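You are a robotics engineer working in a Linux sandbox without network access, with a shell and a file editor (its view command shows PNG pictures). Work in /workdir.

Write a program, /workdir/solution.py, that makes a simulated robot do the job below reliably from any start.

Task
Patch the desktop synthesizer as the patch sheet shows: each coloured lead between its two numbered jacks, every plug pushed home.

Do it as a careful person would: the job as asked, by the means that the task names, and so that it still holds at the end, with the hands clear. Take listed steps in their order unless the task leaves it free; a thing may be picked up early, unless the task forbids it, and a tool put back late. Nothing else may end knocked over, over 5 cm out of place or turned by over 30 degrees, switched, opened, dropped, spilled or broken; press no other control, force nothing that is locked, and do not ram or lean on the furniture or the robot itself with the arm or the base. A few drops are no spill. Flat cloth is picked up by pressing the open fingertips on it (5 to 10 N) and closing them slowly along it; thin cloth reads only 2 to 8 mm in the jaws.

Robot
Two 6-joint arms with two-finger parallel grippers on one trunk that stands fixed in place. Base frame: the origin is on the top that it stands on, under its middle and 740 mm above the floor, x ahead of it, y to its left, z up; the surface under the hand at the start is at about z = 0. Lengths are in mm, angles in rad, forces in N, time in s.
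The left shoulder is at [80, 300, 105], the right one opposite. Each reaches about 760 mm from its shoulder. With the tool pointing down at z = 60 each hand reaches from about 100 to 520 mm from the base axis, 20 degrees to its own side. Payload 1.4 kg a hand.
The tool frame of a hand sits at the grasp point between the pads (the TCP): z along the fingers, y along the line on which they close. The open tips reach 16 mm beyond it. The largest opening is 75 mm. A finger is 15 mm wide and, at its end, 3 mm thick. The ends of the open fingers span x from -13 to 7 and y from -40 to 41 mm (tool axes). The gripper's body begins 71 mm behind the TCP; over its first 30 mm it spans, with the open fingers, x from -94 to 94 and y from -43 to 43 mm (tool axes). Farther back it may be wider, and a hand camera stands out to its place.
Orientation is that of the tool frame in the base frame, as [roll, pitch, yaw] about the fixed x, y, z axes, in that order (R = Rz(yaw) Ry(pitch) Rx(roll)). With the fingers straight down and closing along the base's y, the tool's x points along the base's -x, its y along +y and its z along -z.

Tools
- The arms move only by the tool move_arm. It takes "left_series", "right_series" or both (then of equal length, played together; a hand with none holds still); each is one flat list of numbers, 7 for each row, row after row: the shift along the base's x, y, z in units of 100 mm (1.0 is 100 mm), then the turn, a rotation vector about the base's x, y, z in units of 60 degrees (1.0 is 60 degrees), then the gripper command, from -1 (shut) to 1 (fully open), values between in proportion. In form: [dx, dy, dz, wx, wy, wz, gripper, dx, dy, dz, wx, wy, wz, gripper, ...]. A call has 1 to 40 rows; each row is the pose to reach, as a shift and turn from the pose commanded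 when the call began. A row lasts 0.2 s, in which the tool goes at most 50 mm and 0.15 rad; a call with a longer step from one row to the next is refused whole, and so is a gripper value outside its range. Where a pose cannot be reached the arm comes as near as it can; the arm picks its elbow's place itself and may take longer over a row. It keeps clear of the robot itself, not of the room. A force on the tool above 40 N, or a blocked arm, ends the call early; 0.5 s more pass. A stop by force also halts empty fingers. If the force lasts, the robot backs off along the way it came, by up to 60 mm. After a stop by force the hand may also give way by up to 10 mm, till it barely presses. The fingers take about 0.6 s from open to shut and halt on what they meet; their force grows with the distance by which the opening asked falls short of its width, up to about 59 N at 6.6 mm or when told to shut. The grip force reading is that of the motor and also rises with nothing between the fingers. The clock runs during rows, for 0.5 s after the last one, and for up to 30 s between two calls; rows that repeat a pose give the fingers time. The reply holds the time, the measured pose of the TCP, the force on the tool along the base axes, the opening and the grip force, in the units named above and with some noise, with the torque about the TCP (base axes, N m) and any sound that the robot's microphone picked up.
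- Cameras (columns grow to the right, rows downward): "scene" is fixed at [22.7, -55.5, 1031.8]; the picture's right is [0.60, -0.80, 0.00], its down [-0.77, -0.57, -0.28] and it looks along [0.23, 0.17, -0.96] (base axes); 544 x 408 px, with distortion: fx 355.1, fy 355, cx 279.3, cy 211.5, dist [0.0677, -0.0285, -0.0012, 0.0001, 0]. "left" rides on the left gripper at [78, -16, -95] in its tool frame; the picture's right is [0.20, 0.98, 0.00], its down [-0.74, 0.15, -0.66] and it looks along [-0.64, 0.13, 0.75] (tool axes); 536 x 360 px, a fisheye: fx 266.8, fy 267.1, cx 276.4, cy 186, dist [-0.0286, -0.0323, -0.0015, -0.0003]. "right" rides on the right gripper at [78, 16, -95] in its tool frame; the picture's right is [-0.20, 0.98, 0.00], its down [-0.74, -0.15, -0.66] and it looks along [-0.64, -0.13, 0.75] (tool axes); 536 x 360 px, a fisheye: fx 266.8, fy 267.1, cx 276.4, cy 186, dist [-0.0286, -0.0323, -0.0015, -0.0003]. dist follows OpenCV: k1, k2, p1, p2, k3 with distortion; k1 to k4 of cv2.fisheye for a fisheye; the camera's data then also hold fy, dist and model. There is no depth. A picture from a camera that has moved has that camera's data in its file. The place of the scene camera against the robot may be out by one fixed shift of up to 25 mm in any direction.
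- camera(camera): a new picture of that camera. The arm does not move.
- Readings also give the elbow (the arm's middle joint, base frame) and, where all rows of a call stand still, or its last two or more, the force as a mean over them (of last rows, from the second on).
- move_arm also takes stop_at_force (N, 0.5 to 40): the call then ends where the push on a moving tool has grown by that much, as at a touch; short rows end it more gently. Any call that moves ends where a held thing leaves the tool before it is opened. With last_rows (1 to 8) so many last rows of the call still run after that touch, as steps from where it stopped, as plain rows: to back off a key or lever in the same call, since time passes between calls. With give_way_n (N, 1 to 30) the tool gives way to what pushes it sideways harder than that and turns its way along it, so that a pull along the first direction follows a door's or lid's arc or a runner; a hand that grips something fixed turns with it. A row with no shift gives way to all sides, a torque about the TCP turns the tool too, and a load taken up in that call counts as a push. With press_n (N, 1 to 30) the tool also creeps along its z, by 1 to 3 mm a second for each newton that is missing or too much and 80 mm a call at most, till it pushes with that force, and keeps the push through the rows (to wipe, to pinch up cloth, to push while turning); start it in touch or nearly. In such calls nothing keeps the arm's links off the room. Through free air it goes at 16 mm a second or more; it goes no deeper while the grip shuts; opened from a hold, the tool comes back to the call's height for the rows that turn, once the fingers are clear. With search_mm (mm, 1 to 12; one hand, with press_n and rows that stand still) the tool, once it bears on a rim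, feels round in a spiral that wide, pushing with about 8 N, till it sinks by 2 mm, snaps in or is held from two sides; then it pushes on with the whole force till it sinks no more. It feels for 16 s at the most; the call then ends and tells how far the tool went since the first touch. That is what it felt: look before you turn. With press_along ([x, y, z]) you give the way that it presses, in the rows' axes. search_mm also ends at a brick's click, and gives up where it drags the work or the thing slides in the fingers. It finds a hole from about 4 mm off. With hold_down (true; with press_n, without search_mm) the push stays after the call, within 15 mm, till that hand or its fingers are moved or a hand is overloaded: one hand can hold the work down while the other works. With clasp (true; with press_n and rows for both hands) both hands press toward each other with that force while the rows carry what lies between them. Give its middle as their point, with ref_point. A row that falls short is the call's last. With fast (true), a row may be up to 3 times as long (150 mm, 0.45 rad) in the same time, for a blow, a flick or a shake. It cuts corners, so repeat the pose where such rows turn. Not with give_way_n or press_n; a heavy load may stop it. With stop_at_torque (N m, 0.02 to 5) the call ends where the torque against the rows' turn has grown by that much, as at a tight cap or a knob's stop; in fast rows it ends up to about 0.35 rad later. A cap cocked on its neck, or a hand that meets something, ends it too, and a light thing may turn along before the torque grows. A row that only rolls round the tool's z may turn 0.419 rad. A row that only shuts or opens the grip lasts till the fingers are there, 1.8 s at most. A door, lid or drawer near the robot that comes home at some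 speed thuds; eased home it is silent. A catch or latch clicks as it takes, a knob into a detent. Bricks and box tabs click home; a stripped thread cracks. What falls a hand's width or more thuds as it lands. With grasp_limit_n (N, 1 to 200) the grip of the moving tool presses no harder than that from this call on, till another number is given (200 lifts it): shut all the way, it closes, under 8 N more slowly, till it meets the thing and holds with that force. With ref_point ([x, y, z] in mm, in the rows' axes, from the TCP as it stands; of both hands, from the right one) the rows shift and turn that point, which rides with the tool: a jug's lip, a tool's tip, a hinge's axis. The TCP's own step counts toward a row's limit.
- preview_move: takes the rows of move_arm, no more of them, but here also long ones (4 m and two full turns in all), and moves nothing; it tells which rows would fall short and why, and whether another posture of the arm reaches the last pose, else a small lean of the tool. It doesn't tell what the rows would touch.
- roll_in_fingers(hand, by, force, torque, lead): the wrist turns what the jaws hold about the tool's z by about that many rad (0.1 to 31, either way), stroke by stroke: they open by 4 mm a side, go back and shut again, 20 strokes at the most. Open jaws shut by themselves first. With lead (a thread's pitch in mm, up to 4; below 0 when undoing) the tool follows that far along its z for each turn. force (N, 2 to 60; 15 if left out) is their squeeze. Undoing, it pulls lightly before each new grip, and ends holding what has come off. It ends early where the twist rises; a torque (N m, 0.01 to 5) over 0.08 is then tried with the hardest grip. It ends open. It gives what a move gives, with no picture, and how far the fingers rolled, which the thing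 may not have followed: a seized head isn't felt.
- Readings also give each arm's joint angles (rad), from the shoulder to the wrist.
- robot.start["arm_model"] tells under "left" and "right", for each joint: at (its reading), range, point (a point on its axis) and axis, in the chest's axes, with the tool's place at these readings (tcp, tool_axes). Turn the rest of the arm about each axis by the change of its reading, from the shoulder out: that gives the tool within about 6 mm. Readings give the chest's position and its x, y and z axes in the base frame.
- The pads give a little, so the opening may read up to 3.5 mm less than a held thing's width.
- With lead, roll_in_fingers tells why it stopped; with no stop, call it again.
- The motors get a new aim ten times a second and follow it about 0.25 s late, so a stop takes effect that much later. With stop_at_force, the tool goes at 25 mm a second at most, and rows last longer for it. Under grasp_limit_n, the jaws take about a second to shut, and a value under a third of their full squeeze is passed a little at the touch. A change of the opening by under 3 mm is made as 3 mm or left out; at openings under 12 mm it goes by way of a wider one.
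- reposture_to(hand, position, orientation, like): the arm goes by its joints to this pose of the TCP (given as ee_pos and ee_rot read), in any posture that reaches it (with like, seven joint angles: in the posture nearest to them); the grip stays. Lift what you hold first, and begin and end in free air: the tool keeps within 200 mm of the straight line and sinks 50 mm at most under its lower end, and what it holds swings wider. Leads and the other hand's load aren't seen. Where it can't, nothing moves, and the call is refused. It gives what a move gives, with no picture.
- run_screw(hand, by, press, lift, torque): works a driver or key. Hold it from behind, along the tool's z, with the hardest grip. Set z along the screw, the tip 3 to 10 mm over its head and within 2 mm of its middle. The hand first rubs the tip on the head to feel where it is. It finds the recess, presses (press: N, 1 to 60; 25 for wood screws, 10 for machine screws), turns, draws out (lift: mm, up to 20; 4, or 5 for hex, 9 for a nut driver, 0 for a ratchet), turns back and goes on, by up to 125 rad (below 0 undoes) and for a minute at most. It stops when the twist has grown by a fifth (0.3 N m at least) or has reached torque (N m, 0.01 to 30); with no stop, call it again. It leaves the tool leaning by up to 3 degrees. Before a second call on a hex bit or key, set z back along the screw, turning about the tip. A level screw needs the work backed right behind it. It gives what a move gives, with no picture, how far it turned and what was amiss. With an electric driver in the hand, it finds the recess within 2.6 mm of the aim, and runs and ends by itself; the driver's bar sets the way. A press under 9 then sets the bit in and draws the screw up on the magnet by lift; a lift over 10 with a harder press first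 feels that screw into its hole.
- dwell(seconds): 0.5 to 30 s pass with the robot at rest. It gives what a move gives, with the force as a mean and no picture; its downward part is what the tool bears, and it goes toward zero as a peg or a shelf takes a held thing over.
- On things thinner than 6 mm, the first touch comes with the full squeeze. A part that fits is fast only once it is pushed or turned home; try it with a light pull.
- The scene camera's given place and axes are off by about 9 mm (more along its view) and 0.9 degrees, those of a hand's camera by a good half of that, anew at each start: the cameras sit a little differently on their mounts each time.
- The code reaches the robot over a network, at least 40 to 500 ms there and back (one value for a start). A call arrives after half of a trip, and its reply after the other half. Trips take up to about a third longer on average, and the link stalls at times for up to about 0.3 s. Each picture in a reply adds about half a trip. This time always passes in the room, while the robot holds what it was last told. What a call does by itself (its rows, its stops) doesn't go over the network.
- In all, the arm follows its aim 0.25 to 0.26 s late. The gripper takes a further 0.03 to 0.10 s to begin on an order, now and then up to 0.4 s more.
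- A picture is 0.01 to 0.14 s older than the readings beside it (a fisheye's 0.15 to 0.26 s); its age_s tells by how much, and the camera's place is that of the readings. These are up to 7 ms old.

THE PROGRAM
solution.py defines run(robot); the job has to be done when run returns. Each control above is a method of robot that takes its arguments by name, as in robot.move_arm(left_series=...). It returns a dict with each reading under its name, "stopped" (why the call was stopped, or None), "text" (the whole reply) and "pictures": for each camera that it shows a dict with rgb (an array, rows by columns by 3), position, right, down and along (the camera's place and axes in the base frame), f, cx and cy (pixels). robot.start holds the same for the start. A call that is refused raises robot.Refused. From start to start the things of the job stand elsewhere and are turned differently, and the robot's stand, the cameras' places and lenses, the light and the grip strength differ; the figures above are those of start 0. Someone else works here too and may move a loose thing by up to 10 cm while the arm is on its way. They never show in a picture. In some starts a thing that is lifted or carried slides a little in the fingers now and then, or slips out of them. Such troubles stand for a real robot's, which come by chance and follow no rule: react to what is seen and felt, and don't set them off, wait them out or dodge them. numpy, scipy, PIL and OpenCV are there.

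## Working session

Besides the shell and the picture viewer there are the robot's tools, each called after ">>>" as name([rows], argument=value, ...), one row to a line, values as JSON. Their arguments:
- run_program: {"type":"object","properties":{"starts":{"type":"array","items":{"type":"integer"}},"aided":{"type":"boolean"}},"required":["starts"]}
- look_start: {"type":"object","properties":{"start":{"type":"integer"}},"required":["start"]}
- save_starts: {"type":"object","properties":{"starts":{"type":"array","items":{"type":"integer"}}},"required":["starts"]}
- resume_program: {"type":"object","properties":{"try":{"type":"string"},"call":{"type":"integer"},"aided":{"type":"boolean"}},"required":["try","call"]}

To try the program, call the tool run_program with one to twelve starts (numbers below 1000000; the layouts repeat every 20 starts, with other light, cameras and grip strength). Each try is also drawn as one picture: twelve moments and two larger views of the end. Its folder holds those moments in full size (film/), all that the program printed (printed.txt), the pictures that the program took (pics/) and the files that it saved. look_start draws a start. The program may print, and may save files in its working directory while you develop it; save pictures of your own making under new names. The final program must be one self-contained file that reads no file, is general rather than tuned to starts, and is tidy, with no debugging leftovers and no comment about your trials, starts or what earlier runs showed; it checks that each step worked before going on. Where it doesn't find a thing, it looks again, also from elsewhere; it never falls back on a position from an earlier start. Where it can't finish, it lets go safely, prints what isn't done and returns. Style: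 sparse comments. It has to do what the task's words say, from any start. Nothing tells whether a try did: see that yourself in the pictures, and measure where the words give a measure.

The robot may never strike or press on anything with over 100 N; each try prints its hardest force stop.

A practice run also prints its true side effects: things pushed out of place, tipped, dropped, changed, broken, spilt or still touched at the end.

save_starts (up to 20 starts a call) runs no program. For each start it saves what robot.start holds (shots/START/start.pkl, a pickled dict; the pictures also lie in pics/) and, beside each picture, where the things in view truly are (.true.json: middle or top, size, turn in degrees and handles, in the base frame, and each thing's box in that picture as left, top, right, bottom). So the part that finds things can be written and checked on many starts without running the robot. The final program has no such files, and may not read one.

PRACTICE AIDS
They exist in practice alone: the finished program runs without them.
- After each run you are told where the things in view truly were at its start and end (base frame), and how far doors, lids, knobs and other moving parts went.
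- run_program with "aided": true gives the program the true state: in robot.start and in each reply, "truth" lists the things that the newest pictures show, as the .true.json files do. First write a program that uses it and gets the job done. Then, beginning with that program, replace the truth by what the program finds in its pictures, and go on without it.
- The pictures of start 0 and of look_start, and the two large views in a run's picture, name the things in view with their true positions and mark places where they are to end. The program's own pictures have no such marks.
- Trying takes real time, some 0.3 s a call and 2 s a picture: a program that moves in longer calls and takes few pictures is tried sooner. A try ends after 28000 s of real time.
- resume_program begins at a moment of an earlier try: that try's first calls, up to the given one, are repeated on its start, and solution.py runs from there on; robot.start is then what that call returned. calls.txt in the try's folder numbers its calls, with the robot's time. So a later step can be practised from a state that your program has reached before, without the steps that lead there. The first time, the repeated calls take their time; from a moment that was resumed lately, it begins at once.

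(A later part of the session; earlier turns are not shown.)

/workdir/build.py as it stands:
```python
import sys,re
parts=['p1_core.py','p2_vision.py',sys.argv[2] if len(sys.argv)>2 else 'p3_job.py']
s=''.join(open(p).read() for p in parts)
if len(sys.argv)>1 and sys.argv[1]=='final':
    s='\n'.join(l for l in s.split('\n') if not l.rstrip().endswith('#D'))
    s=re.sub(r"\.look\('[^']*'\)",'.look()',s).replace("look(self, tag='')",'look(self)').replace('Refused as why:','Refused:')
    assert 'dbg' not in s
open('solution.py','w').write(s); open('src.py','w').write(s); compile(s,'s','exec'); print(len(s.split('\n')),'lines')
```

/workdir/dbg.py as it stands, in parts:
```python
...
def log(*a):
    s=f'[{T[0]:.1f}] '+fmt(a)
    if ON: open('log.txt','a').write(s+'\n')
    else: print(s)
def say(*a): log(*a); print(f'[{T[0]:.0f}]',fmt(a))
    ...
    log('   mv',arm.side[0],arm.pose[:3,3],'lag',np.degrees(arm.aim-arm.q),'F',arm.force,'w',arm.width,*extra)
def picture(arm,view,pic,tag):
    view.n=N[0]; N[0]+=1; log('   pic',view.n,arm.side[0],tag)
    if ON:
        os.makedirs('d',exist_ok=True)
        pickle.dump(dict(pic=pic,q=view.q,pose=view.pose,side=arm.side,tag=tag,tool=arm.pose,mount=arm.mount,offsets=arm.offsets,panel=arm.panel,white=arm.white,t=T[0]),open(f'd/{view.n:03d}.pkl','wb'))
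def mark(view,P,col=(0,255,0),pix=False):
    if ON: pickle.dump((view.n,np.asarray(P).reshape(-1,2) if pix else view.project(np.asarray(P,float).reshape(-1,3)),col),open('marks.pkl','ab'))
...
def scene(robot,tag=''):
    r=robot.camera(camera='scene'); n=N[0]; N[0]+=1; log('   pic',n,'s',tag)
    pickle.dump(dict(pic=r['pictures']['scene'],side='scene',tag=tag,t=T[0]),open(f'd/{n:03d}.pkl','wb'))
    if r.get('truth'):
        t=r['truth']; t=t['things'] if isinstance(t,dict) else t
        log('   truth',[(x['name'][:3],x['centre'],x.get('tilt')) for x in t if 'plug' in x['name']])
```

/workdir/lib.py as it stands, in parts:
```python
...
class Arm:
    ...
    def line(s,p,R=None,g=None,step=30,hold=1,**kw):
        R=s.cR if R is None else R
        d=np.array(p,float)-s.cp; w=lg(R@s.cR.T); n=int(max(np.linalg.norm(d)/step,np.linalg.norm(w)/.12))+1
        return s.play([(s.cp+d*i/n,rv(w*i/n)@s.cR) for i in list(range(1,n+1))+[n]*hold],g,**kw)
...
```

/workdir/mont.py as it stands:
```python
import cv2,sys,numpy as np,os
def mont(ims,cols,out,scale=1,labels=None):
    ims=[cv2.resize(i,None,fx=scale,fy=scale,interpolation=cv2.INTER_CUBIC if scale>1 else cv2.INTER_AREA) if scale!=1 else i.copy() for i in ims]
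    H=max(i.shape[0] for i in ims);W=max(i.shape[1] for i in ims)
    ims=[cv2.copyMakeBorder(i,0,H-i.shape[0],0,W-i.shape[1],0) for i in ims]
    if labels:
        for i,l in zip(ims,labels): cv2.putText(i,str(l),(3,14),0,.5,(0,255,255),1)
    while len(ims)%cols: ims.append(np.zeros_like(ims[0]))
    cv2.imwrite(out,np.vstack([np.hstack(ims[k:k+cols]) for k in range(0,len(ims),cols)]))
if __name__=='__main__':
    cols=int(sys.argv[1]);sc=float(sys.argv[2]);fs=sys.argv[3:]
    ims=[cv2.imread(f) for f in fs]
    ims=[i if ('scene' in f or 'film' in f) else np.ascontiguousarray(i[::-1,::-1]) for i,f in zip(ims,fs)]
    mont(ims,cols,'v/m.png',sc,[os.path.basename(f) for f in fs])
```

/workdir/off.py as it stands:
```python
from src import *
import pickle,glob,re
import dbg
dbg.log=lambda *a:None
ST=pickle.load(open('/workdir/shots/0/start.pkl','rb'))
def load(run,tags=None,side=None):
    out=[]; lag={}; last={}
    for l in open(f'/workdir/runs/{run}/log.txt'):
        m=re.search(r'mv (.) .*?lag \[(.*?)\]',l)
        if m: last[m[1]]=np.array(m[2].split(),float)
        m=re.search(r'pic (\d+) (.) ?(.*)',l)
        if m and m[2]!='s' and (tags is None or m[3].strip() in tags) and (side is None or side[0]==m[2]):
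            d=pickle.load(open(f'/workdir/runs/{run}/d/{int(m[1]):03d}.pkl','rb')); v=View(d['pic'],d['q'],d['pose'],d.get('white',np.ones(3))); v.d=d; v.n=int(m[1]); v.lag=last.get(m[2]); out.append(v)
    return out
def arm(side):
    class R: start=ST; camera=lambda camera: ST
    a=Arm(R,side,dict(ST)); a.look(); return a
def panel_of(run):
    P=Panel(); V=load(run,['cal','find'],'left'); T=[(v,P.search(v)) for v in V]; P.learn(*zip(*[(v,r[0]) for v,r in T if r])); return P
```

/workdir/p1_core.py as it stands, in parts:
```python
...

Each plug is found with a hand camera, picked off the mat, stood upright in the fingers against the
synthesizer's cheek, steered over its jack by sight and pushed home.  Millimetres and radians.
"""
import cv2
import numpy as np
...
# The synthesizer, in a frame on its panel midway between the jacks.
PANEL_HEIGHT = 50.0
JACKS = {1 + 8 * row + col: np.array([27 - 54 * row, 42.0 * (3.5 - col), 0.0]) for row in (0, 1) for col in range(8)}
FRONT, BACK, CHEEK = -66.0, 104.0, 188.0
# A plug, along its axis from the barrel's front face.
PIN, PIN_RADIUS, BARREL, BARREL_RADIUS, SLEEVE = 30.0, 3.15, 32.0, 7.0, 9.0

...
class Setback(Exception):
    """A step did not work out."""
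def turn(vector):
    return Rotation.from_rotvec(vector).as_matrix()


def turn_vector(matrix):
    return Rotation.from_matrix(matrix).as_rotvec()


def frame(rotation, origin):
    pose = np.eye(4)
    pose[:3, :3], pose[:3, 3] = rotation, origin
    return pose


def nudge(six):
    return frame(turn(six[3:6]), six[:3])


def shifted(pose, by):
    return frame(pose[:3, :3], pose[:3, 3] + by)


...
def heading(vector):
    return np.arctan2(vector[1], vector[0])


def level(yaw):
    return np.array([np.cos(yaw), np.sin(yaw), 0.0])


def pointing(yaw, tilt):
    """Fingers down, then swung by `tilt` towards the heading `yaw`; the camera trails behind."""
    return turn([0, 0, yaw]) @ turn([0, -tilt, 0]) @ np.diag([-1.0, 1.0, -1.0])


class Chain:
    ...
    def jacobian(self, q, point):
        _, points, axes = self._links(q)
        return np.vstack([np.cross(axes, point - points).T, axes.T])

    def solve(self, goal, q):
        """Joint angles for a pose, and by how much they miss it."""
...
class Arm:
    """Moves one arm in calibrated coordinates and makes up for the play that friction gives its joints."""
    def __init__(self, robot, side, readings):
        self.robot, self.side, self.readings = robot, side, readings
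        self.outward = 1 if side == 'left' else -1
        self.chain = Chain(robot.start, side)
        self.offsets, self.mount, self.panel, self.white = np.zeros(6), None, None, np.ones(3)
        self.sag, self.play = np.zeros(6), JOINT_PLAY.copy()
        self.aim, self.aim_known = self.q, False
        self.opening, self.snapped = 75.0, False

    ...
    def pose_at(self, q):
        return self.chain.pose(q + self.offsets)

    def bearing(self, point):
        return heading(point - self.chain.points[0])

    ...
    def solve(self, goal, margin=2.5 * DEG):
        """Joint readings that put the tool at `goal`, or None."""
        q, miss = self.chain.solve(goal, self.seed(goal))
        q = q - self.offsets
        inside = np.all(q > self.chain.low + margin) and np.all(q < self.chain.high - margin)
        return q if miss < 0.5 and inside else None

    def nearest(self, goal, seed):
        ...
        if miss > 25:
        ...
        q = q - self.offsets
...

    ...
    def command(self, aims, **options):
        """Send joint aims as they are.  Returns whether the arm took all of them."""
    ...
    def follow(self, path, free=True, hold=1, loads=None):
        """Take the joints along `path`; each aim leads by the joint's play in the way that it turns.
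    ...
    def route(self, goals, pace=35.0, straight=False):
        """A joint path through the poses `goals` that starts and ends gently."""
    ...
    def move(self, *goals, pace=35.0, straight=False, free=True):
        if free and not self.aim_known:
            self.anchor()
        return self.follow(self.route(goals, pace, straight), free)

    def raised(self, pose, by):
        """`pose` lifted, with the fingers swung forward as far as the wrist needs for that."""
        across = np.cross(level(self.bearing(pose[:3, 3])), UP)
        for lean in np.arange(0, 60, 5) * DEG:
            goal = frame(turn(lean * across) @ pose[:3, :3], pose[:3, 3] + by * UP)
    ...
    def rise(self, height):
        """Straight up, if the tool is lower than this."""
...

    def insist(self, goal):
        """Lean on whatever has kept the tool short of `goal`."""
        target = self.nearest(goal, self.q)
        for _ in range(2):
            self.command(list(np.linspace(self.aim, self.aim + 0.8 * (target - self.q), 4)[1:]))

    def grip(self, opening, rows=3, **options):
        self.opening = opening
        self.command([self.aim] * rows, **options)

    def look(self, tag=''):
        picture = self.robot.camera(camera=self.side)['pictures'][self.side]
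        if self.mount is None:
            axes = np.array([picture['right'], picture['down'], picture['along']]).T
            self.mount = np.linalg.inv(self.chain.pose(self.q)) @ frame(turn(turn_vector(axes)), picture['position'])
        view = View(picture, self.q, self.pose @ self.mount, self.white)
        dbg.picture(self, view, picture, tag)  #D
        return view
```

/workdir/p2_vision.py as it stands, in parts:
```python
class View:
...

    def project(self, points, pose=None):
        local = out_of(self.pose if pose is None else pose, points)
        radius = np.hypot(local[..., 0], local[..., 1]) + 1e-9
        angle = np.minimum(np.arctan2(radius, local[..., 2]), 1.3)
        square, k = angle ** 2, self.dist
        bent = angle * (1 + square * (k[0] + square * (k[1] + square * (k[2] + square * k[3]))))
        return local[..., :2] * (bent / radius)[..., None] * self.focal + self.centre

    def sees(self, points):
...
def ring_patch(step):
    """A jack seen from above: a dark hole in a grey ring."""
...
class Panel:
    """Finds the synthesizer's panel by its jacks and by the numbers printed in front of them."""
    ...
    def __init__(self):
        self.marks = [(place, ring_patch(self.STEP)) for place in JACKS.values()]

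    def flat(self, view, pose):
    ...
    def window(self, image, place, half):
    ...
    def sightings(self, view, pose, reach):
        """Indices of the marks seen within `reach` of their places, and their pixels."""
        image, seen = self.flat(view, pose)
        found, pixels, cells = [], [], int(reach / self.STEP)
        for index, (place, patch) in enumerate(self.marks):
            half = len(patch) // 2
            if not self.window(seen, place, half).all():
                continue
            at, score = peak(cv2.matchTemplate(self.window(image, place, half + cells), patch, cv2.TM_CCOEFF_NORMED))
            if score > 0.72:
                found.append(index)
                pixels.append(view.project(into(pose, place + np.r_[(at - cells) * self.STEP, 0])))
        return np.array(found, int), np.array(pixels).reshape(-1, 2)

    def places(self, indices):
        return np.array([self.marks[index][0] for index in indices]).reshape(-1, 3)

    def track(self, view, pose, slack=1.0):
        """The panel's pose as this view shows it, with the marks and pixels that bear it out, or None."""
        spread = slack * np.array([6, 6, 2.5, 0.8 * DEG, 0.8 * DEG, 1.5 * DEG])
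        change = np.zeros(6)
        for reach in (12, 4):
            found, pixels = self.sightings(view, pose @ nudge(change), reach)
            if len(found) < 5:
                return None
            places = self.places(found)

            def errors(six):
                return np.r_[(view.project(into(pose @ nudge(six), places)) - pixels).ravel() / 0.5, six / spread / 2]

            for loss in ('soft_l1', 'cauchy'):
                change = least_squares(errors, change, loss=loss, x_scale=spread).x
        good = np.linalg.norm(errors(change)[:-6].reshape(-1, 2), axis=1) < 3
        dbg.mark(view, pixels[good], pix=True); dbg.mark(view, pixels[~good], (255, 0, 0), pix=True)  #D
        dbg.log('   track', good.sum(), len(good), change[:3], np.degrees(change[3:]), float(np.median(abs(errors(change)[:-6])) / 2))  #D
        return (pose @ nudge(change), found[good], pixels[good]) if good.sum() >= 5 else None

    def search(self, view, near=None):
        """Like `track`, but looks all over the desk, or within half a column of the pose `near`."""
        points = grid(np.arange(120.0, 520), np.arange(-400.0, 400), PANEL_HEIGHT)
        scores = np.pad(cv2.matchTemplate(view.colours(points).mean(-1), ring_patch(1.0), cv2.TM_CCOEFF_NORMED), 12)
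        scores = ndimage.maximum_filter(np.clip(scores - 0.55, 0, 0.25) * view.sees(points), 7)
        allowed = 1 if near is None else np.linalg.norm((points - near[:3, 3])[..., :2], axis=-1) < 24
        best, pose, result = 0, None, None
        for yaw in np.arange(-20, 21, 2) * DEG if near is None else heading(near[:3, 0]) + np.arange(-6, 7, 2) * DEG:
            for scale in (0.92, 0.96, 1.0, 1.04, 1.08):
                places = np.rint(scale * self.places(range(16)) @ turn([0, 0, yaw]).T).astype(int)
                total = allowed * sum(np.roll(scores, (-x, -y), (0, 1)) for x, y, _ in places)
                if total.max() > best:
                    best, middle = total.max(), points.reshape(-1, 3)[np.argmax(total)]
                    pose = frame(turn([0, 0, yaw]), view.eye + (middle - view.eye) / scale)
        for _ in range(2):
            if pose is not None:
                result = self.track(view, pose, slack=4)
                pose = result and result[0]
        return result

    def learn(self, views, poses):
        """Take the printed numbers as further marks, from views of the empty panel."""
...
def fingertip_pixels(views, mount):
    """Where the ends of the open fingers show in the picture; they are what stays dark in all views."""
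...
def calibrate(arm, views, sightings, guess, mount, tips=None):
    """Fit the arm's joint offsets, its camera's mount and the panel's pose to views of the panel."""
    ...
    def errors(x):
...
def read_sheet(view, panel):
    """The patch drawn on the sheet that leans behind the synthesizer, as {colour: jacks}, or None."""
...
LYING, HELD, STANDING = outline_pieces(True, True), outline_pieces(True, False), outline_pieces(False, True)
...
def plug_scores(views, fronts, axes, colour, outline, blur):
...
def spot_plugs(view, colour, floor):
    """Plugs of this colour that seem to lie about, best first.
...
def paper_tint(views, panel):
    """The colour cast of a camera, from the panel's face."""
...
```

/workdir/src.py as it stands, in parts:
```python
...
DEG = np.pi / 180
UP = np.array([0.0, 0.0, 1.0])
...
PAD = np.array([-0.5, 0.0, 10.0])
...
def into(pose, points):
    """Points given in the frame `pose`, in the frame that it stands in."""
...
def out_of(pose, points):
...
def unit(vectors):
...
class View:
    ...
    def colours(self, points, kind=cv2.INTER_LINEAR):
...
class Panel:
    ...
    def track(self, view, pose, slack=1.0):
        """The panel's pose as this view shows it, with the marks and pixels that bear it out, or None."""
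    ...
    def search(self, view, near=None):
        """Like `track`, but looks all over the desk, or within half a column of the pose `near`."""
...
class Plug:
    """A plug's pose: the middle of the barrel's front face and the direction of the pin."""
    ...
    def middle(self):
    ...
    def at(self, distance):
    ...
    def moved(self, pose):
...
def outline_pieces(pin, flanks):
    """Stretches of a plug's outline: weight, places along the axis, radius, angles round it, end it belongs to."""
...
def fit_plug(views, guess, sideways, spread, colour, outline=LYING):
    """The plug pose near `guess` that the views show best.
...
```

View /workdir/v/m.png

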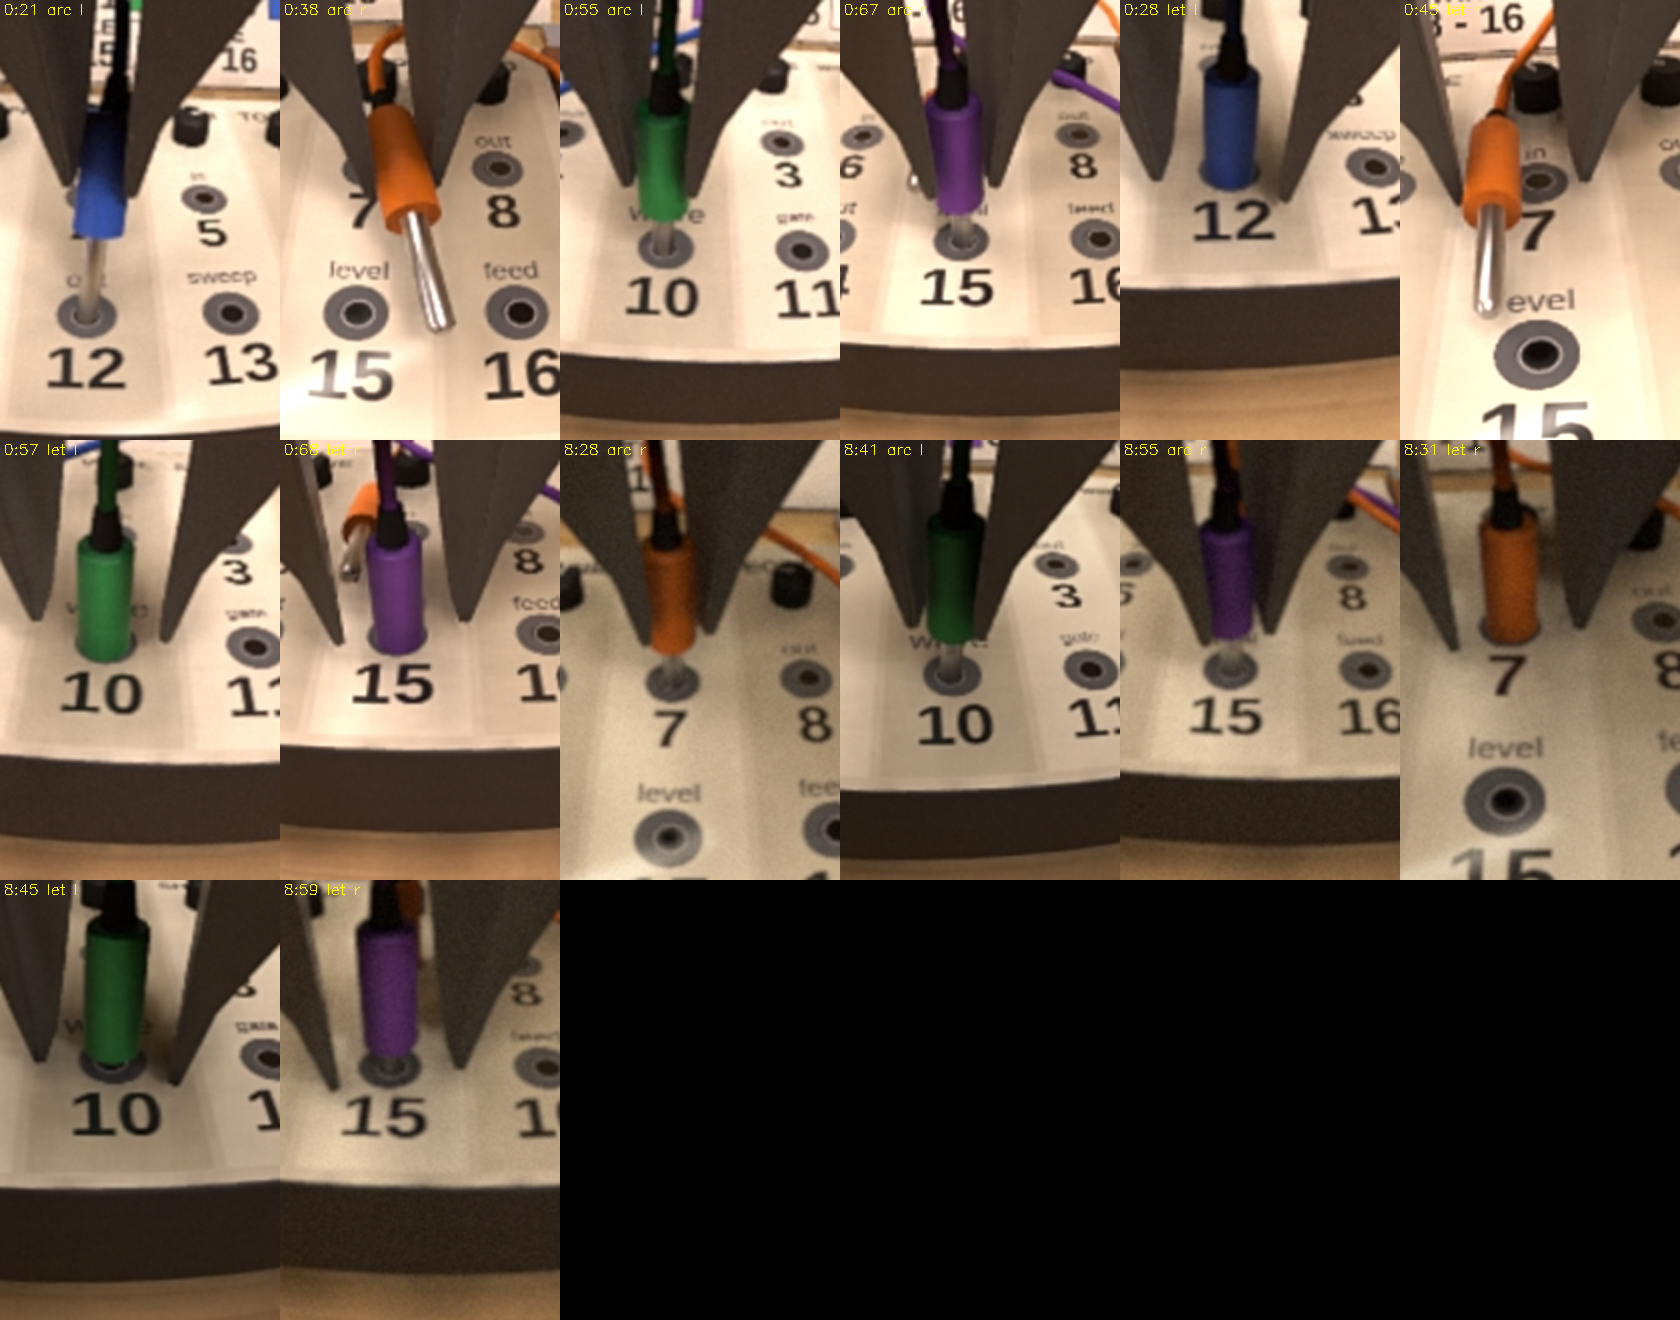

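```bash
cd /workdir; for r in runs/017_start*; do echo $r; grep -n "heard\| IN \|push 12" $r/log.txt | sed -e 's/lag.*F/F/' | cut -c1-150; done; grep -h "heard" runs/01[3467]*/log.txt | sed -e 's/.*heard/heard/' | sort | uniq -c; grep -h "stopped" runs/01[467]*/log.txt | sed -e 's/.*stopped/stopped/' | cut -c1-100| sed -e 's/[0-9.]\+/N/g' | sort | uniq -c; grep "truth" runs/017_start13/log.txt | tail -1; grep "truth" runs/017_start8/log.txt | tail -1;  grep "truth" runs/017_start10/log.txt | tail -1
```

```text
runs/017_start0
155:[104.4]    push 12 [-11.    1.9 -21.3] [-6.1  1.9 15. ]
158:[106.8]    mv l [273.5  75.   69.7] F [-2.9  0.3 23.5] w 12.90 heard: snap
164:[111.7] IN blue 12 True
237:[158.7]    push 12 [  3.1   0.6 -40.1] [ 1.5 -0.2  4.3]
250:[168.7] IN orange 7 False
305:[209.0]    mv l [280.  156.2  76.5] F [-0.4 -0.4 10.7] w 12.90 heard: snap
306:[209.0]    push 12 [ -2.8   1.2 -29.9] [-0.4 -0.4 10.7]
311:[213.6] IN green 10 True
362:[251.3]    push 12 [ -1.6  -0.1 -22.8] [-1.8  0.3 13.1]
363:[252.5]    mv r [273.6 -50.5  71.1] F [ 0.  -0.6 13.7] w 12.90 heard: snap
369:[257.2] IN purple 15 True
runs/017_start10
136:[93.2]    push 12 [ -2.2   1.2 -32.2] [ 0.1 -2.4 15.4]
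149:[102.4] IN blue 12 False
213:[143.6]    push 12 [ -1.8  -0.6 -37.2] [-1.5 -0.9  6.3]
226:[152.9] IN orange 7 False
288:[193.8]    push 12 [ -2.4   1.7 -29.2] [-1.1 -1.2 16.9]
289:[195.0]    mv l [252.8   9.6  63.7] F [-1.7 -0.6 18.7] w 13.30 heard: snap
295:[199.6] IN green 10 True
352:[236.5]    push 12 [ -3.6  -0.6 -30.2] [-1.5  0.5 13.8]
353:[237.7]    mv r [ 243.7 -204.1   76.1] F [ 0.   0.5 18.8] w 13.30 heard: snap
359:[242.1] IN purple 15 True
runs/017_start13
161:[126.3]    push 12 [ -0.3   0.2 -30.3] [-0.5  1.6 11.6]
174:[137.6] IN blue 12 False
238:[189.7]    push 12 [ -3.6  -1.5 -32.5] [-5.  -3.7 10.2]
251:[200.8] IN orange 7 False
307:[245.7]    push 12 [ -1.7   0.8 -29.7] [-0.3  0.  13.8]
308:[247.1]    mv l [250.  206.4  70.5] F [ 0.8  0.2 19.6] w 13.00 heard: snap
314:[252.5] IN green 10 True
374:[302.6]    push 12 [ -4.   -0.9 -24.1] [-1.4  0.7 17. ]
375:[304.0]    mv r [236.5 -13.9  68.9] F [-2.7  0.4 18.2] w 13.10 heard: snap
381:[309.6] IN purple 15 True
runs/017_start8
174:[131.7]    push 12 [ -3.8  -1.7 -28.2] [-2.4 -1.5 16.6]
175:[133.0]    mv r [ 284.8 -109.3   66.5] F [ 0.9  2.2 15.8] w 12.90 heard: snap
181:[137.9] IN orange 7 True
244:[183.7]    push 12 [ -3.2   0.3 -31.7] [-0.3 -0.4 16.6]
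257:[194.0] IN green 10 False
318:[237.2]    push 12 [ -3.2  -0.8 -37.9] [-0.8 -1.2  5.8]
331:[247.9] IN purple 15 False
     30 heard: snap
      7 heard: snap stops so far: 1, the hardest at 40 N
      1 heard: snap stops so far: 1, the hardest at 40 N stopped in row 2 (right hand): the force on the tool passed its limit at 40 N (the readings are from after the stop); the commanded pose is now the measured one
      8 heard: snap stops so far: 2, the hardest at 40 N
      1 heard: snap stops so far: 3, the hardest at 40 N stopped in row 3 (left hand): the force on the tool passed its limit at 40 N (the readings are from after the stop); the commanded pose is now the measured one
      2 heard: snap stops so far: 7, the hardest at 44 N
      1 heard: thud, thud, thud, thud stops so far: 2, the hardest at 40 N
      4 stopped in row N (left hand): the force on the tool passed its limit at N N (the readings are from 
      3 stopped in row N (left hand): the held thing left the tool; the commanded pose is now the measured 
      2 stopped in row N (left hand): the held thing left the tool; the commanded pose is now the measured o
      1 stopped in row N (right hand): the arm was blocked; the commanded pose is now the measured one
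      9 stopped in row N (right hand): the force on the tool passed its limit at N N (the readings are from
      3 stopped in row N (right hand): the held thing left the tool; the commanded pose is now the measured 
[313.8]    truth [('red', [210.0, 525.0, 15.0], 90), ('red', [285.0, 499.0, 15.0], 90), ('yel', [210.0, 467.0, 15.0], 90), ('yel', [285.0, 441.0, 15.0], 90), ('gre', [206.0, 402.0, 15.0], 87), ('gre', [243.0, 207.0, 56.0], 0), ('blu', [209.0, 350.0, 21.0], 73), ('blu', [243.0, 123.0, 60.0], 1), ('ora', [205.0, -149.0, 16.0], 82), ('ora', [297.0, -3.0, 61.0], 1)]
[251.9]    truth [('red', [210.0, 425.0, 15.0], 90), ('red', [285.0, 399.0, 15.0], 90), ('yel', [210.0, 367.0, 15.0], 90), ('yel', [285.0, 341.0, 15.0], 90), ('gre', [208.0, 303.0, 16.0], 84), ('gre', [243.0, 107.0, 61.0], 1), ('blu', [210.0, 251.0, 15.0], 90), ('blu', [284.0, 227.0, 15.0], 90), ('ora', [209.0, -223.0, 21.0], 73), ('ora', [297.0, -103.0, 56.0], 0)]
[245.8]    truth [('red', [210.0, 325.0, 15.0], 90), ('red', [285.0, 299.0, 15.0], 90), ('yel', [210.0, 267.0, 15.0], 90), ('yel', [285.0, 241.0, 15.0], 90), ('gre', [206.0, 203.0, 16.0], 83), ('gre', [243.0, 7.0, 56.0], 0), ('blu', [207.0, 150.0, 21.0], 72), ('blu', [243.0, -77.0, 58.0], 1), ('ora', [209.0, -323.0, 18.0], 79), ('ora', [297.0, -203.0, 67.0], 1)]
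```

```bash
cd /workdir; python - <<'E'
import json,glob
d=json.load(open(glob.glob('shots/0/pics/*scene.true.json')[0]))
t=d['things'] if isinstance(d,dict) else d
for x in t[:5]+t[-3:]: print(x)
E
cat > /tmp/g1.py <<'E'
import sys; sys.path.insert(0,'/workdir')
from off import *
np.set_printoptions(precision=2,suppress=True,linewidth=200)
# rectified strips of flat-lying plugs at known height, panel tracked in the same view
from mont import mont
ims=[];lab=[]
for run in ['017_start0','017_start8','017_start10','017_start13']:
    P=panel_of(run)
    for v in load(run,['near'])[:1]+load(run,['seek'])[:2]:
        r=P.track(v,v.d['panel'])
        if not r: continue
        pn=r[0]; s=1 if v.d['side']=='left' else -1
        for c,xy in ([('blue',(15,225))] if s>0 else [('orange',(15,-261))]):
            if run[-2:]=='13' and s<0: xy=(18,-288)
            g=Plug(into(pn,[xy[0]-10,xy[1],-35]),-pn[:3,0])
            p=fit_plug([v],g,pn[:3,1],np.array([6,6,.1,.1,3]),c)
            a=np.cross(UP,p.axis); ss=np.arange(-48,36,.1); ts=np.arange(-11,11,.1)
            pts=p.at(ss)[None]+ts[:,None,None]*a
            im=np.clip(v.colours(pts,cv2.INTER_CUBIC),0,255).astype(np.uint8)[:,:,::-1].copy()
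            for m in (-41,-32,0,30): cv2.line(im,(int((m+48)*10),0),(int((m+48)*10),30),(0,255,0),1); cv2.line(im,(int((m+48)*10),100),(int((m+48)*10),120),(0,255,0),1)
            for m in (-7,-3.15,3.15,7): cv2.line(im,(470,int((m+11)*10)),(500,int((m+11)*10)),(0,0,255),1)
            ray=unit(p.front-v.eye)
            ims.append(im); lab.append(f"{run[9:]} {v.d['tag']} n{len(r[1])} {p.score:.2f} ray.ax {ray@p.axis:.2f} d{np.linalg.norm(p.front-v.eye):.0f}")
mont(ims,2,'v/m.png',1,lab)
E
python /tmp/g1.py
```

```text
{'name': 'red patch lead', 'centre': [424.0, 465.0, 11.0], 'corners': [[294.0, 475.0, 15.0], [512.0, 446.0, 10.0], [512.0, 472.0, 10.0], [294.0, 475.0, 15.0]], 'top_z': 15.0, 'box': [216, 93, 236, 113]}
{'name': 'red patch plug', 'centre': [260.0, 475.0, 15.0], 'size': [14.0, 14.0, 72.0], 'yaw': 90.0, 'tilt': 90, 'foot_top_z': [8.0, 22.0]}
{'name': 'red patch plug', 'centre': [335.0, 449.0, 15.0], 'size': [14.0, 14.0, 72.0], 'yaw': 90.0, 'tilt': 90, 'foot_top_z': [8.0, 22.0]}
{'name': 'yellow patch lead', 'centre': [424.0, 407.0, 11.0], 'corners': [[294.0, 417.0, 15.0], [294.0, 417.0, 15.0], [509.0, 390.0, 10.0], [508.0, 417.0, 10.0]], 'top_z': 15.0, 'box': [216, 99, 252, 127]}
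{'name': 'yellow patch plug', 'centre': [260.0, 417.0, 15.0], 'size': [14.0, 14.0, 72.0], 'yaw': 90.0, 'tilt': 90, 'foot_top_z': [8.0, 22.0]}
{'name': 'orange patch plug', 'centre': [260.0, -185.0, 15.0], 'size': [14.0, 14.0, 72.0], 'yaw': 90.0, 'tilt': 90, 'foot_top_z': [8.0, 22.0], 'box': [352, 254, 368, 274]}
{'name': 'orange patch plug', 'centre': [335.0, -211.0, 15.0], 'size': [14.0, 14.0, 72.0], 'yaw': 90.0, 'tilt': 90, 'foot_top_z': [8.0, 22.0], 'box': [375, 238, 390, 259]}
{'name': 'purple patch lead', 'centre': [424.0, -265.0, 11.0], 'corners': [[294.0, -255.0, 15.0], [294.0, -255.0, 15.0], [509.0, -282.0, 10.0], [508.0, -255.0, 10.0]], 'top_z': 15.0, 'box': [388, 211, 433, 270]}
```

View /workdir/v/m.png

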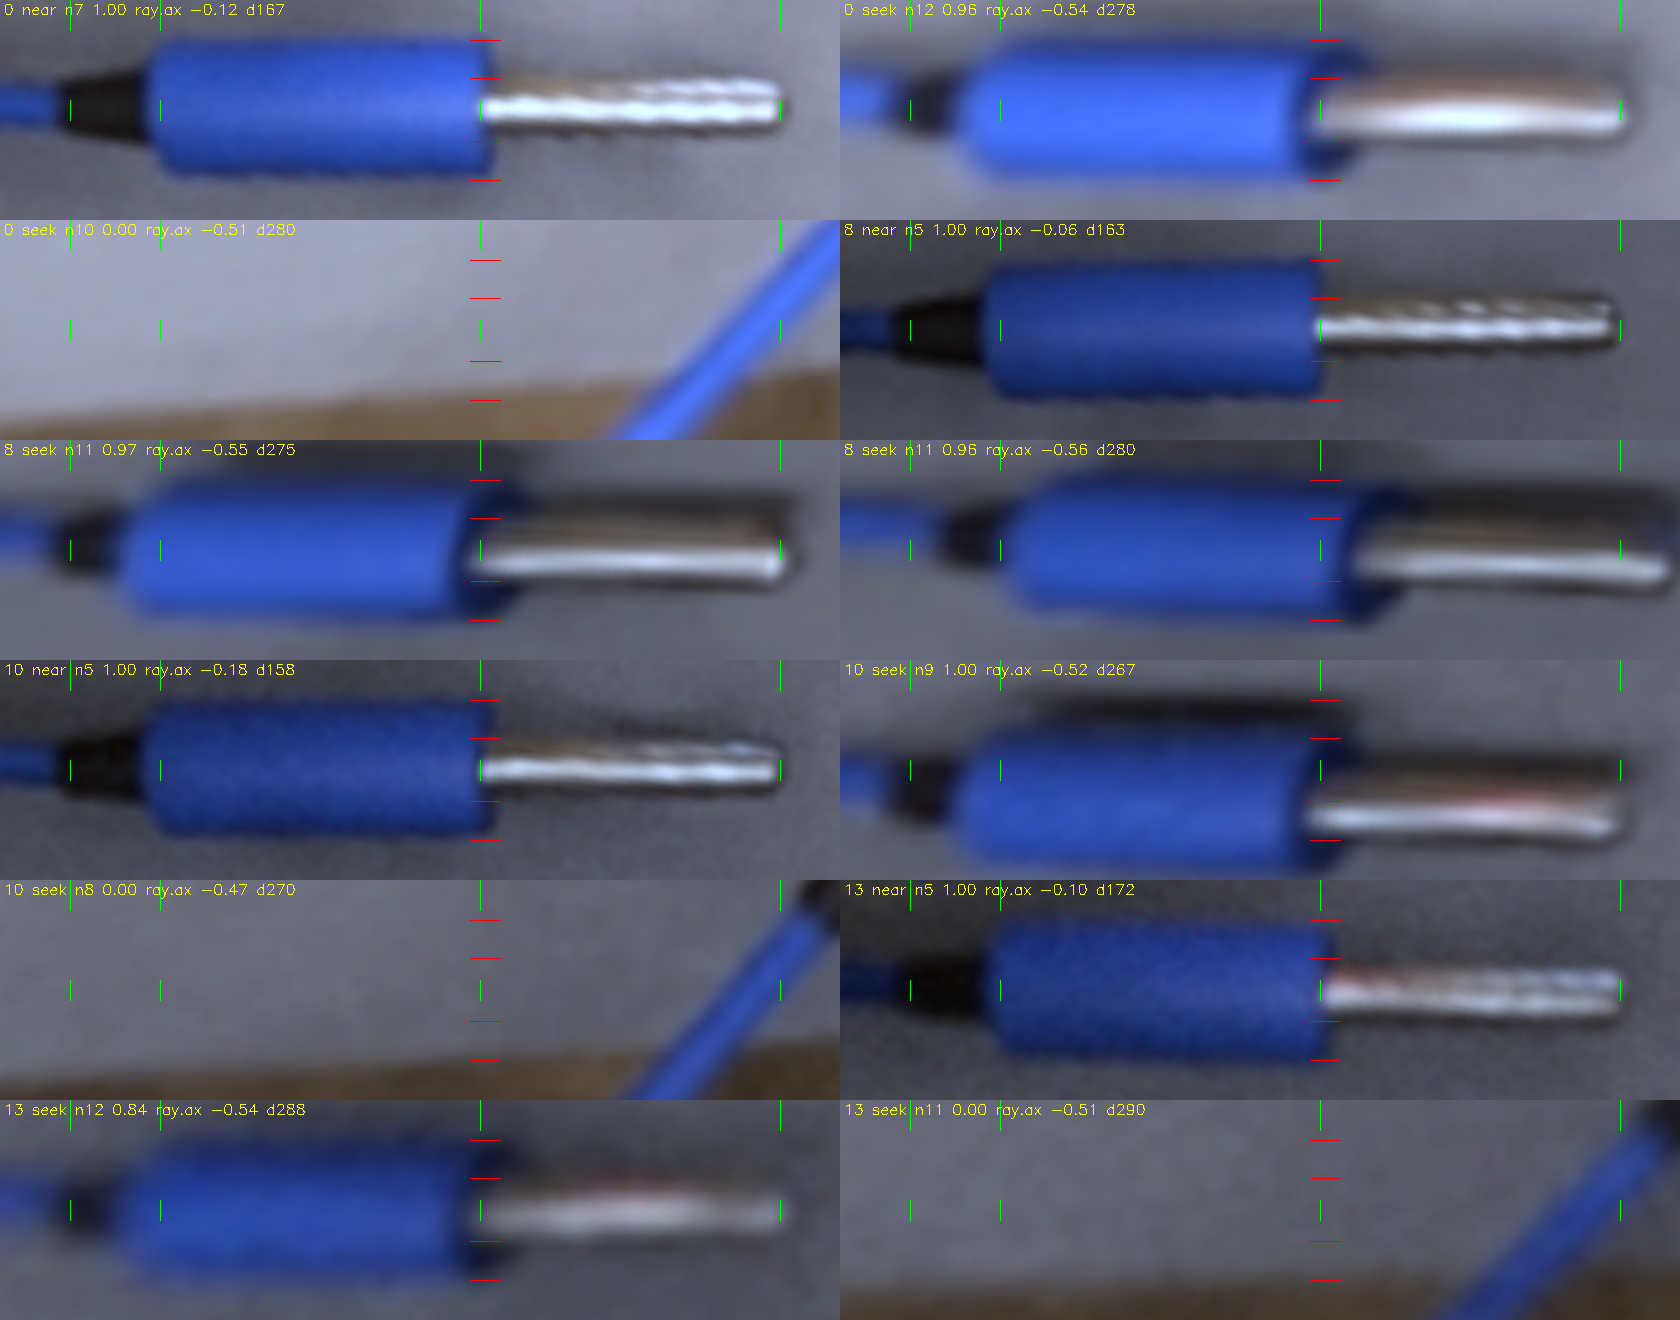

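```bash
cd /workdir; cat > /tmp/g2.py <<'E'
import sys; sys.path.insert(0,'/workdir')
from off import *
import src
np.set_printoptions(precision=2,suppress=True,linewidth=200)
def slant(h): return np.arctan2(h.axis[0], h.axis[2])
def reach(h): return (h.front-PAD)@h.axis
def slanted(a,d):
    ax=np.array([np.sin(a),0,np.cos(a)]); return Plug(PAD+d*ax,ax)
N=[];H=[]
for run in ['017_start0','017_start8','017_start10','017_start13']:
    L=open(f'/workdir/runs/{run}/log.txt').read().split('\n'); col={}; c=None; near={}; old={}
    for l in L:
        if m:=re.search(r'PICK (\S+) (\d+)',l): c=(m[1],int(m[2]))
        if m:=re.search(r'pic (\d+)',l): n=int(m[1]); col[n]=c
        if m:=re.search(r'near \[(.*?)\] \[(.*?)\].*cross \[(.*?)\]',l): near[n]=[np.array(x.split(),float) for x in m.groups()]
        if m:=re.search(r'held slant (\S+)',l): old[n]=float(m[1])
    P=panel_of(run)
    for v in load(run,['near','show']):
        c,j=col[v.n]
        if v.d['tag']=='near':
            mid,ax,cr=near[v.n]; ax=unit(ax); r=P.track(v,v.d['panel']); N.append((v,Plug(mid+16*ax,ax),c,r and r[0],cr[2]))
        else: H.append((v,c,old[v.n]))
for B,R,PR,PN in [(32,7,3.15,30),(32,6.7,3.0,30),(32.5,6.7,3.0,30),(32.5,6.8,3.15,29.5),(32,6.7,3.0,29.5),(32.5,6.6,2.9,30)]:
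    src.BARREL,src.BARREL_RADIUS,src.PIN_RADIUS,src.PIN=B,R,PR,PN
    src.LYING,src.HELD=src.outline_pieces(True,True),src.outline_pieces(True,False)
    a=[];b=[];d=[]
    for v,g,c,pn,cz in N:
        p=src.fit_plug([v],g,np.cross(UP,g.axis),np.array([4,3,4,5,4]),c,src.LYING); b.append(p.middle[2]-cz); d.append(-p.axis[2]/DEG)
        if pn is not None: a.append(out_of(pn,p.middle)[2]+35)
    s=[];z=[]
    for v,c,s0 in H:
        tool=v.d['tool']; w=src.fit_plug([v],slanted(s0*DEG,19).moved(tool),tool[:3,1],np.array([6,1.5,4,12,3]),c,src.HELD).moved(np.linalg.inv(tool))
        s.append(slant(w)/DEG-s0); z.append(w.at(-reach(w))[2])
    f=lambda x:'%.1f±%.1f'%(np.mean(x),np.std(x))
    print(B,R,PR,PN,'near dz',f(a),'vs cross',f(b),'dip',f(d),'| held dslant',f(s),'z',f(z))
E
python /tmp/g2.py
```

```text
32 7 3.15 30 near dz -4.0±0.4 vs cross -4.1±2.2 dip 2.8±2.9 | held dslant -3.0±2.6 z 10.8±1.3
32 6.7 3.0 30 near dz -3.6±0.9 vs cross -3.6±2.6 dip 4.6±2.7 | held dslant -1.8±2.5 z 10.4±1.7
32.5 6.7 3.0 30 near dz -3.7±0.6 vs cross -4.2±2.5 dip 4.2±2.5 | held dslant -1.2±5.1 z 10.7±2.3
32.5 6.8 3.15 29.5 near dz -3.5±0.4 vs cross -3.5±2.1 dip 2.5±2.6 | held dslant -2.7±4.1 z 10.0±1.8
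32 6.7 3.0 29.5 near dz -2.5±0.5 vs cross -2.6±2.8 dip 3.6±3.0 | held dslant -1.6±3.0 z 9.8±1.4
32.5 6.6 2.9 30 near dz -4.0±0.8 vs cross -4.1±2.4 dip 5.0±2.5 | held dslant 1.0±6.0 z 10.5±2.3
```

```bash
cd /workdir; cp p3_job.py old_p3_017.py; python - <<'E'
s=open('p1_core.py').read()
s=s.replace('''Each plug is found with a hand camera, picked off the mat, stood upright in the fingers against the
synthesizer's cheek, steered over its jack by sight and pushed home.  Millimetres and radians.
"""
import cv2''','''Each plug is found with a hand camera and picked off the mat.  Its tip is steered into the mouth of its jack
by sight, the hand swings it upright there in a light grip and pushes it home.  Millimetres and radians.
"""
import copy

import cv2''')
s=s.replace("PIN, PIN_RADIUS, BARREL, BARREL_RADIUS, SLEEVE = 30.0, 3.15, 32.0, 7.0, 9.0","PIN, PIN_RADIUS, BARREL, BARREL_RADIUS = 29.5, 3.05, 32.0, 6.8")
s=s.replace("PANEL_HEIGHT = 50.0\n","PANEL_HEIGHT, MAT = 50.0, -42.0\n")
a=s.index("    def insist(self, goal):"); b=s.index("    def grip(self")
s=s[:a]+s[b:]
s=s.replace('''        picture = self.robot.camera(camera=self.side)['pictures'][self.side]
''','''        reply = self.robot.camera(camera=self.side)
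        picture = reply['pictures'][self.side]
        self.snapped |= 'snap' in reply.get('text', '')
''')
s=s.replace("dbg.picture(self, view, picture, tag)  #D","dbg.picture(self, view, picture, tag, reply)  #D")
s=s.replace('''        return self.follow(self.route(goals, pace, straight), free)
''','''        return self.follow(self.route(goals, pace, straight), free)

    def go(self, *goals, **options):
        if not self.move(*goals, **options):
            raise Setback('the arm was stopped on its way')
''')
open('p1_core.py','w').write(s)

s=open('p2_vision.py').read()
s=s.replace('''    def project(self, points, pose=None):''','''    def placed(self, pose):
        view = copy.copy(self)
        view.pose = pose
        return view

    def project(self, points, pose=None):''')
s=s.replace('''        self.marks = [(place, ring_patch(self.STEP)) for place in JACKS.values()]
''','''        self.ring, self.filled = ring_patch(self.STEP), {}
        self.marks = [(place, self.ring) for place in JACKS.values()]
''')
s=s.replace('''            if not self.window(seen, place, half).all():
                continue
''','''            if index + 1 in self.filled or not self.window(seen, place, half).all():
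                continue
''')
s=s.replace('''    def places(self, indices):''','''    def match(self, image, place, patch):
        return cv2.matchTemplate(self.window(image, place, len(patch) // 2 + 2), patch, cv2.TM_CCOEFF_NORMED).max()

    def numbers_agree(self, view, pose):
        """How many more of the numbers in view stand in their own place than in another's."""
        image, numbers, votes = self.flat(view, pose)[0], self.marks[len(JACKS):], 0
        for index, (place, _) in enumerate(numbers):
            scores = [self.match(image, place, patch) for _, patch in numbers]
            if max(scores) > 0.78:
                votes += 1 if np.argmax(scores) == index else -1
        return votes

    def places(self, indices):''')
s=s.replace('''        dbg.log('   track', good.sum(), len(good), change[:3], np.degrees(change[3:]), float(np.median(abs(errors(change)[:-6])) / 2))  #D
        return (pose @ nudge(change), found[good], pixels[good]) if good.sum() >= 5 else None
''','''        dbg.log('   track', good.sum(), len(good), change[:3], np.degrees(change[3:]), float(np.median(abs(errors(change)[:-6])) / 2), 'agree', self.numbers_agree(view, pose @ nudge(change)))  #D
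        if good.sum() < 4 or self.numbers_agree(view, pose @ nudge(change)) < 0:
            return None
        return pose @ nudge(change), found[good], pixels[good]
''')
s=s.replace("            if len(found) < 5:\n","            if len(found) < 4:\n")
s=s.replace('''        scores = np.pad(cv2.matchTemplate(view.colours(points).mean(-1), ring_patch(1.0), cv2.TM_CCOEFF_NORMED), 12)
        scores = ndimage.maximum_filter(np.clip(scores - 0.55, 0, 0.25) * view.sees(points), 7)
''','''        image, seen, maps = view.colours(points).mean(-1), view.sees(points), []
        for _, patch in self.marks:
            scores = np.pad(cv2.matchTemplate(image, patch[::2, ::2].copy(), cv2.TM_CCOEFF_NORMED), 12)
            maps.append(cv2.dilate(np.clip(scores - 0.55, 0, 0.25) * seen, np.ones((7, 7))))
''')
s=s.replace('''                places = np.rint(scale * self.places(range(16)) @ turn([0, 0, yaw]).T).astype(int)
                total = allowed * sum(np.roll(scores, (-x, -y), (0, 1)) for x, y, _ in places)
''','''                places = np.rint(scale * self.places(range(len(maps))) @ turn([0, 0, yaw]).T).astype(int)
                total = allowed * sum(np.roll(scores, (-x, -y), (0, 1)) for scores, (x, y, _) in zip(maps, places))
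''')
open('p2_vision.py','w').write(s)

s=open('dbg.py').read()
s=s.replace("def picture(arm,view,pic,tag):\n    view.n=N[0]; N[0]+=1; log('   pic',view.n,arm.side[0],tag)\n","""def truth(r):
    t=r.get('truth') or []; t=t['things'] if isinstance(t,dict) else t
    return [(x['name'].split()[0],x['centre'],x.get('tilt'),x.get('yaw')) for x in t if 'plug' in x['name']]
def picture(arm,view,pic,tag,reply={}):
    view.n=N[0]; N[0]+=1; log('   pic',view.n,arm.side[0],tag)
""")
s=s.replace("white=arm.white,t=T[0])","white=arm.white,t=T[0],truth=truth(reply),width=arm.width)")
open('dbg.py','w').write(s)
E
cat > p3_job.py <<'E'
def aimed(point, yaw, tilt, distance):
    """The tool pointing at `point` from `distance` away."""
    rotation = pointing(yaw, tilt)
    return frame(rotation, point - distance * rotation[:, 2])


def placed(rotation, part, point):
    """The tool turned by `rotation`, with its point `part` at `point`."""
    return frame(rotation, point - rotation @ part)


def slanted(angle, reach, grip=PAD):
    """A plug in the fingers at this angle to them, with its barrel's face this far from the point `grip`."""
    axis = np.array([np.sin(angle), 0, np.cos(angle)])
    return Plug(grip + reach * axis, axis)


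def crossing(eye_a, point_a, eye_b, point_b):
    """Where the second line of sight comes nearest to the first, and how near."""
    rays = np.array([unit(point_a - eye_a), -unit(point_b - eye_b)]).T
    lengths = np.linalg.lstsq(rays, eye_b - eye_a, rcond=None)[0]
    return eye_b - lengths[1] * rays[:, 1], np.linalg.norm(rays @ lengths - (eye_b - eye_a))


def hand_shell(arm, opening):
    """Points on the outside of the fingers and of the camera, in the tool's frame."""
    points = [[78 + x, y - 16 * arm.outward, z] for x in (-15, 0, 15) for y in (-15, 0, 15) for z in (-92, -125)]
    for up in np.arange(0, 91, 6):
        thickness = min(35, max(3 + 0.2 * up, 0.5 * up - 4.5))
        for x in np.arange(7, -min(94, 8 + 0.95 * up) - 1, -7.5):
            points += [[x, side * (opening / 2 + thickness), 16 - up] for side in (-1, 1)]
    return np.array(points)


def over_panel(points):
    """Whether points in the panel's frame lie within its outline."""
    return (points[..., 0] > FRONT) & (points[..., 0] < BACK) & (np.abs(points[..., 1]) < CHEEK)


class Load:
    """A plug in the fingers, in the tool's frame."""

    def __init__(self, arm, colour, guess, doubt):
        self.arm, self.colour, self.guess, self.plug, self.doubt = arm, colour, guess, guess, doubt
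        self.views, self.distance = [], None

    @property
    def slant(self):
        return np.arctan2(self.plug.axis[0], self.plug.axis[2])

    @property
    def reach(self):
        return (self.plug.front - PAD) @ self.plug.axis

    @property
    def grip(self):
        return self.plug.at(-self.reach)

    @property
    def ball(self):
        """The middle of the pin's round end.  A touch tells its distance from the camera better than sight."""
        ball, eye = self.plug.at(PIN - PIN_RADIUS), self.arm.mount[:3, 3]
        return ball if self.distance is None else eye + self.distance * unit(ball - eye)

    def see(self, view):
        """Refine the plug's pose, or find it anew if it has moved in the fingers."""
        if not 10 < self.arm.width < 16:
            raise Setback('the plug slipped out')
        view, across = view.placed(self.arm.mount), np.array([0, 1.0, 0])
        self.views = self.views[-2:] + [view]
        spread = np.array([3, 1, 1.2 * self.doubt, 1.2 * self.doubt, 1.2])
        self.plug = fit_plug(self.views, self.guess, across, spread, self.colour, HELD)
        trust = plug_scores([view], self.plug.front[None], self.plug.axis[None], self.colour, HELD, 1.5)[1][0]
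        if trust < 0.8:
            guesses = [self.plug] + [slanted(angle * DEG, 19) for angle in (15, 45, 75, 105)]
            fits = [fit_plug([view], guess, across, np.array([5, 1.2, 3, 9, 2]), self.colour, HELD) for guess in guesses]
            best = max(fits, key=lambda plug: plug.score + 0.05 * (plug is fits[0]))
            dbg.log('   moved?', float(trust), [round(float(plug.score), 2) for plug in fits])  #D
            if best.score > trust + 0.12:
                self.guess, self.plug, self.views, self.distance, trust = best, best, [view], None, best.score
        dbg.log('   held', 'slant', float(self.slant / DEG), 'side', float(self.plug.axis[1] / DEG), 'reach', float(self.reach), 'grip', self.grip, 'trust', float(trust))  #D
        return trust


class Patcher:
    OPENING = 26.0

    def __init__(self, robot):
        self.robot, readings = robot, dict(robot.start)
        self.arms = [Arm(robot, side, readings) for side in ('left', 'right')]
        self.panel = Panel()
        self.patch, self.home = None, set()
        self.spot, self.load, self.phantoms = None, None, []

    # Getting to know the desk

    def overview(self, arm):
        """A view in which the panel is found beyond doubt, and what `Panel.search` made of it."""
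        for x, y in ((275, 90), (275, 180), (250, 0), (330, 60), (220, 120), (330, 200)):
            point = np.array([x, arm.outward * y, PANEL_HEIGHT])
            arm.move(aimed(point, -arm.outward * 20 * DEG, (25 if self.home else 15) * DEG, 150 if self.home else 135))
            view = arm.look('find')
            result = self.panel.search(view)
            if result:
                rings = result[1][result[1] < len(JACKS)]
                if len(rings) >= 10 and {0, 7} <= set(rings % 8) or self.panel.numbers_agree(view, result[0]) >= 4:
                    return view, result
        raise Setback('the synthesizer is not in sight')

    def survey(self, arm):
        """Calibrate an arm on the panel.  Returns whether enough views agreed."""
        arm.opening, side = 75, arm.outward
        view, result = self.overview(arm)
        views, results, mount = [view], [result], arm.given_mount
        guess = frame(turn([0, 0, heading(result[0][:3, 0])]), np.r_[result[0][:2, 3], PANEL_HEIGHT])

        def fit(tips=None):
            sightings = [(self.panel.places(found), pixels) for _, found, pixels in results]
            return calibrate(arm, views, sightings, guess, mount, tips)

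        fit()
        for y, yaw, tilt, distance in ((70, 0, 10, 90), (120, -40, 5, 80), (80, -65, 25, 90), (20, -30, 38, 90),
                                       (120, 25, 20, 80), (140, -10, -8, 50)):
            goal = aimed(into(arm.panel, [0, side * y, 0]), side * yaw * DEG, tilt * DEG, distance)
            if arm.solve(goal) is not None and arm.move(goal):
                view = arm.look('cal')
                result = self.panel.search(view, arm.panel)
                if result:
                    views.append(view)
                    results.append(result)
                    fit()
        tips = fingertip_pixels(views, mount)
        dbg.mark(views[-1], tips if tips is not None else np.zeros((0, 2)), (255, 0, 255), pix=True)  #D
        if fit(tips) > 1.0 or len(views) < 4:
            return False
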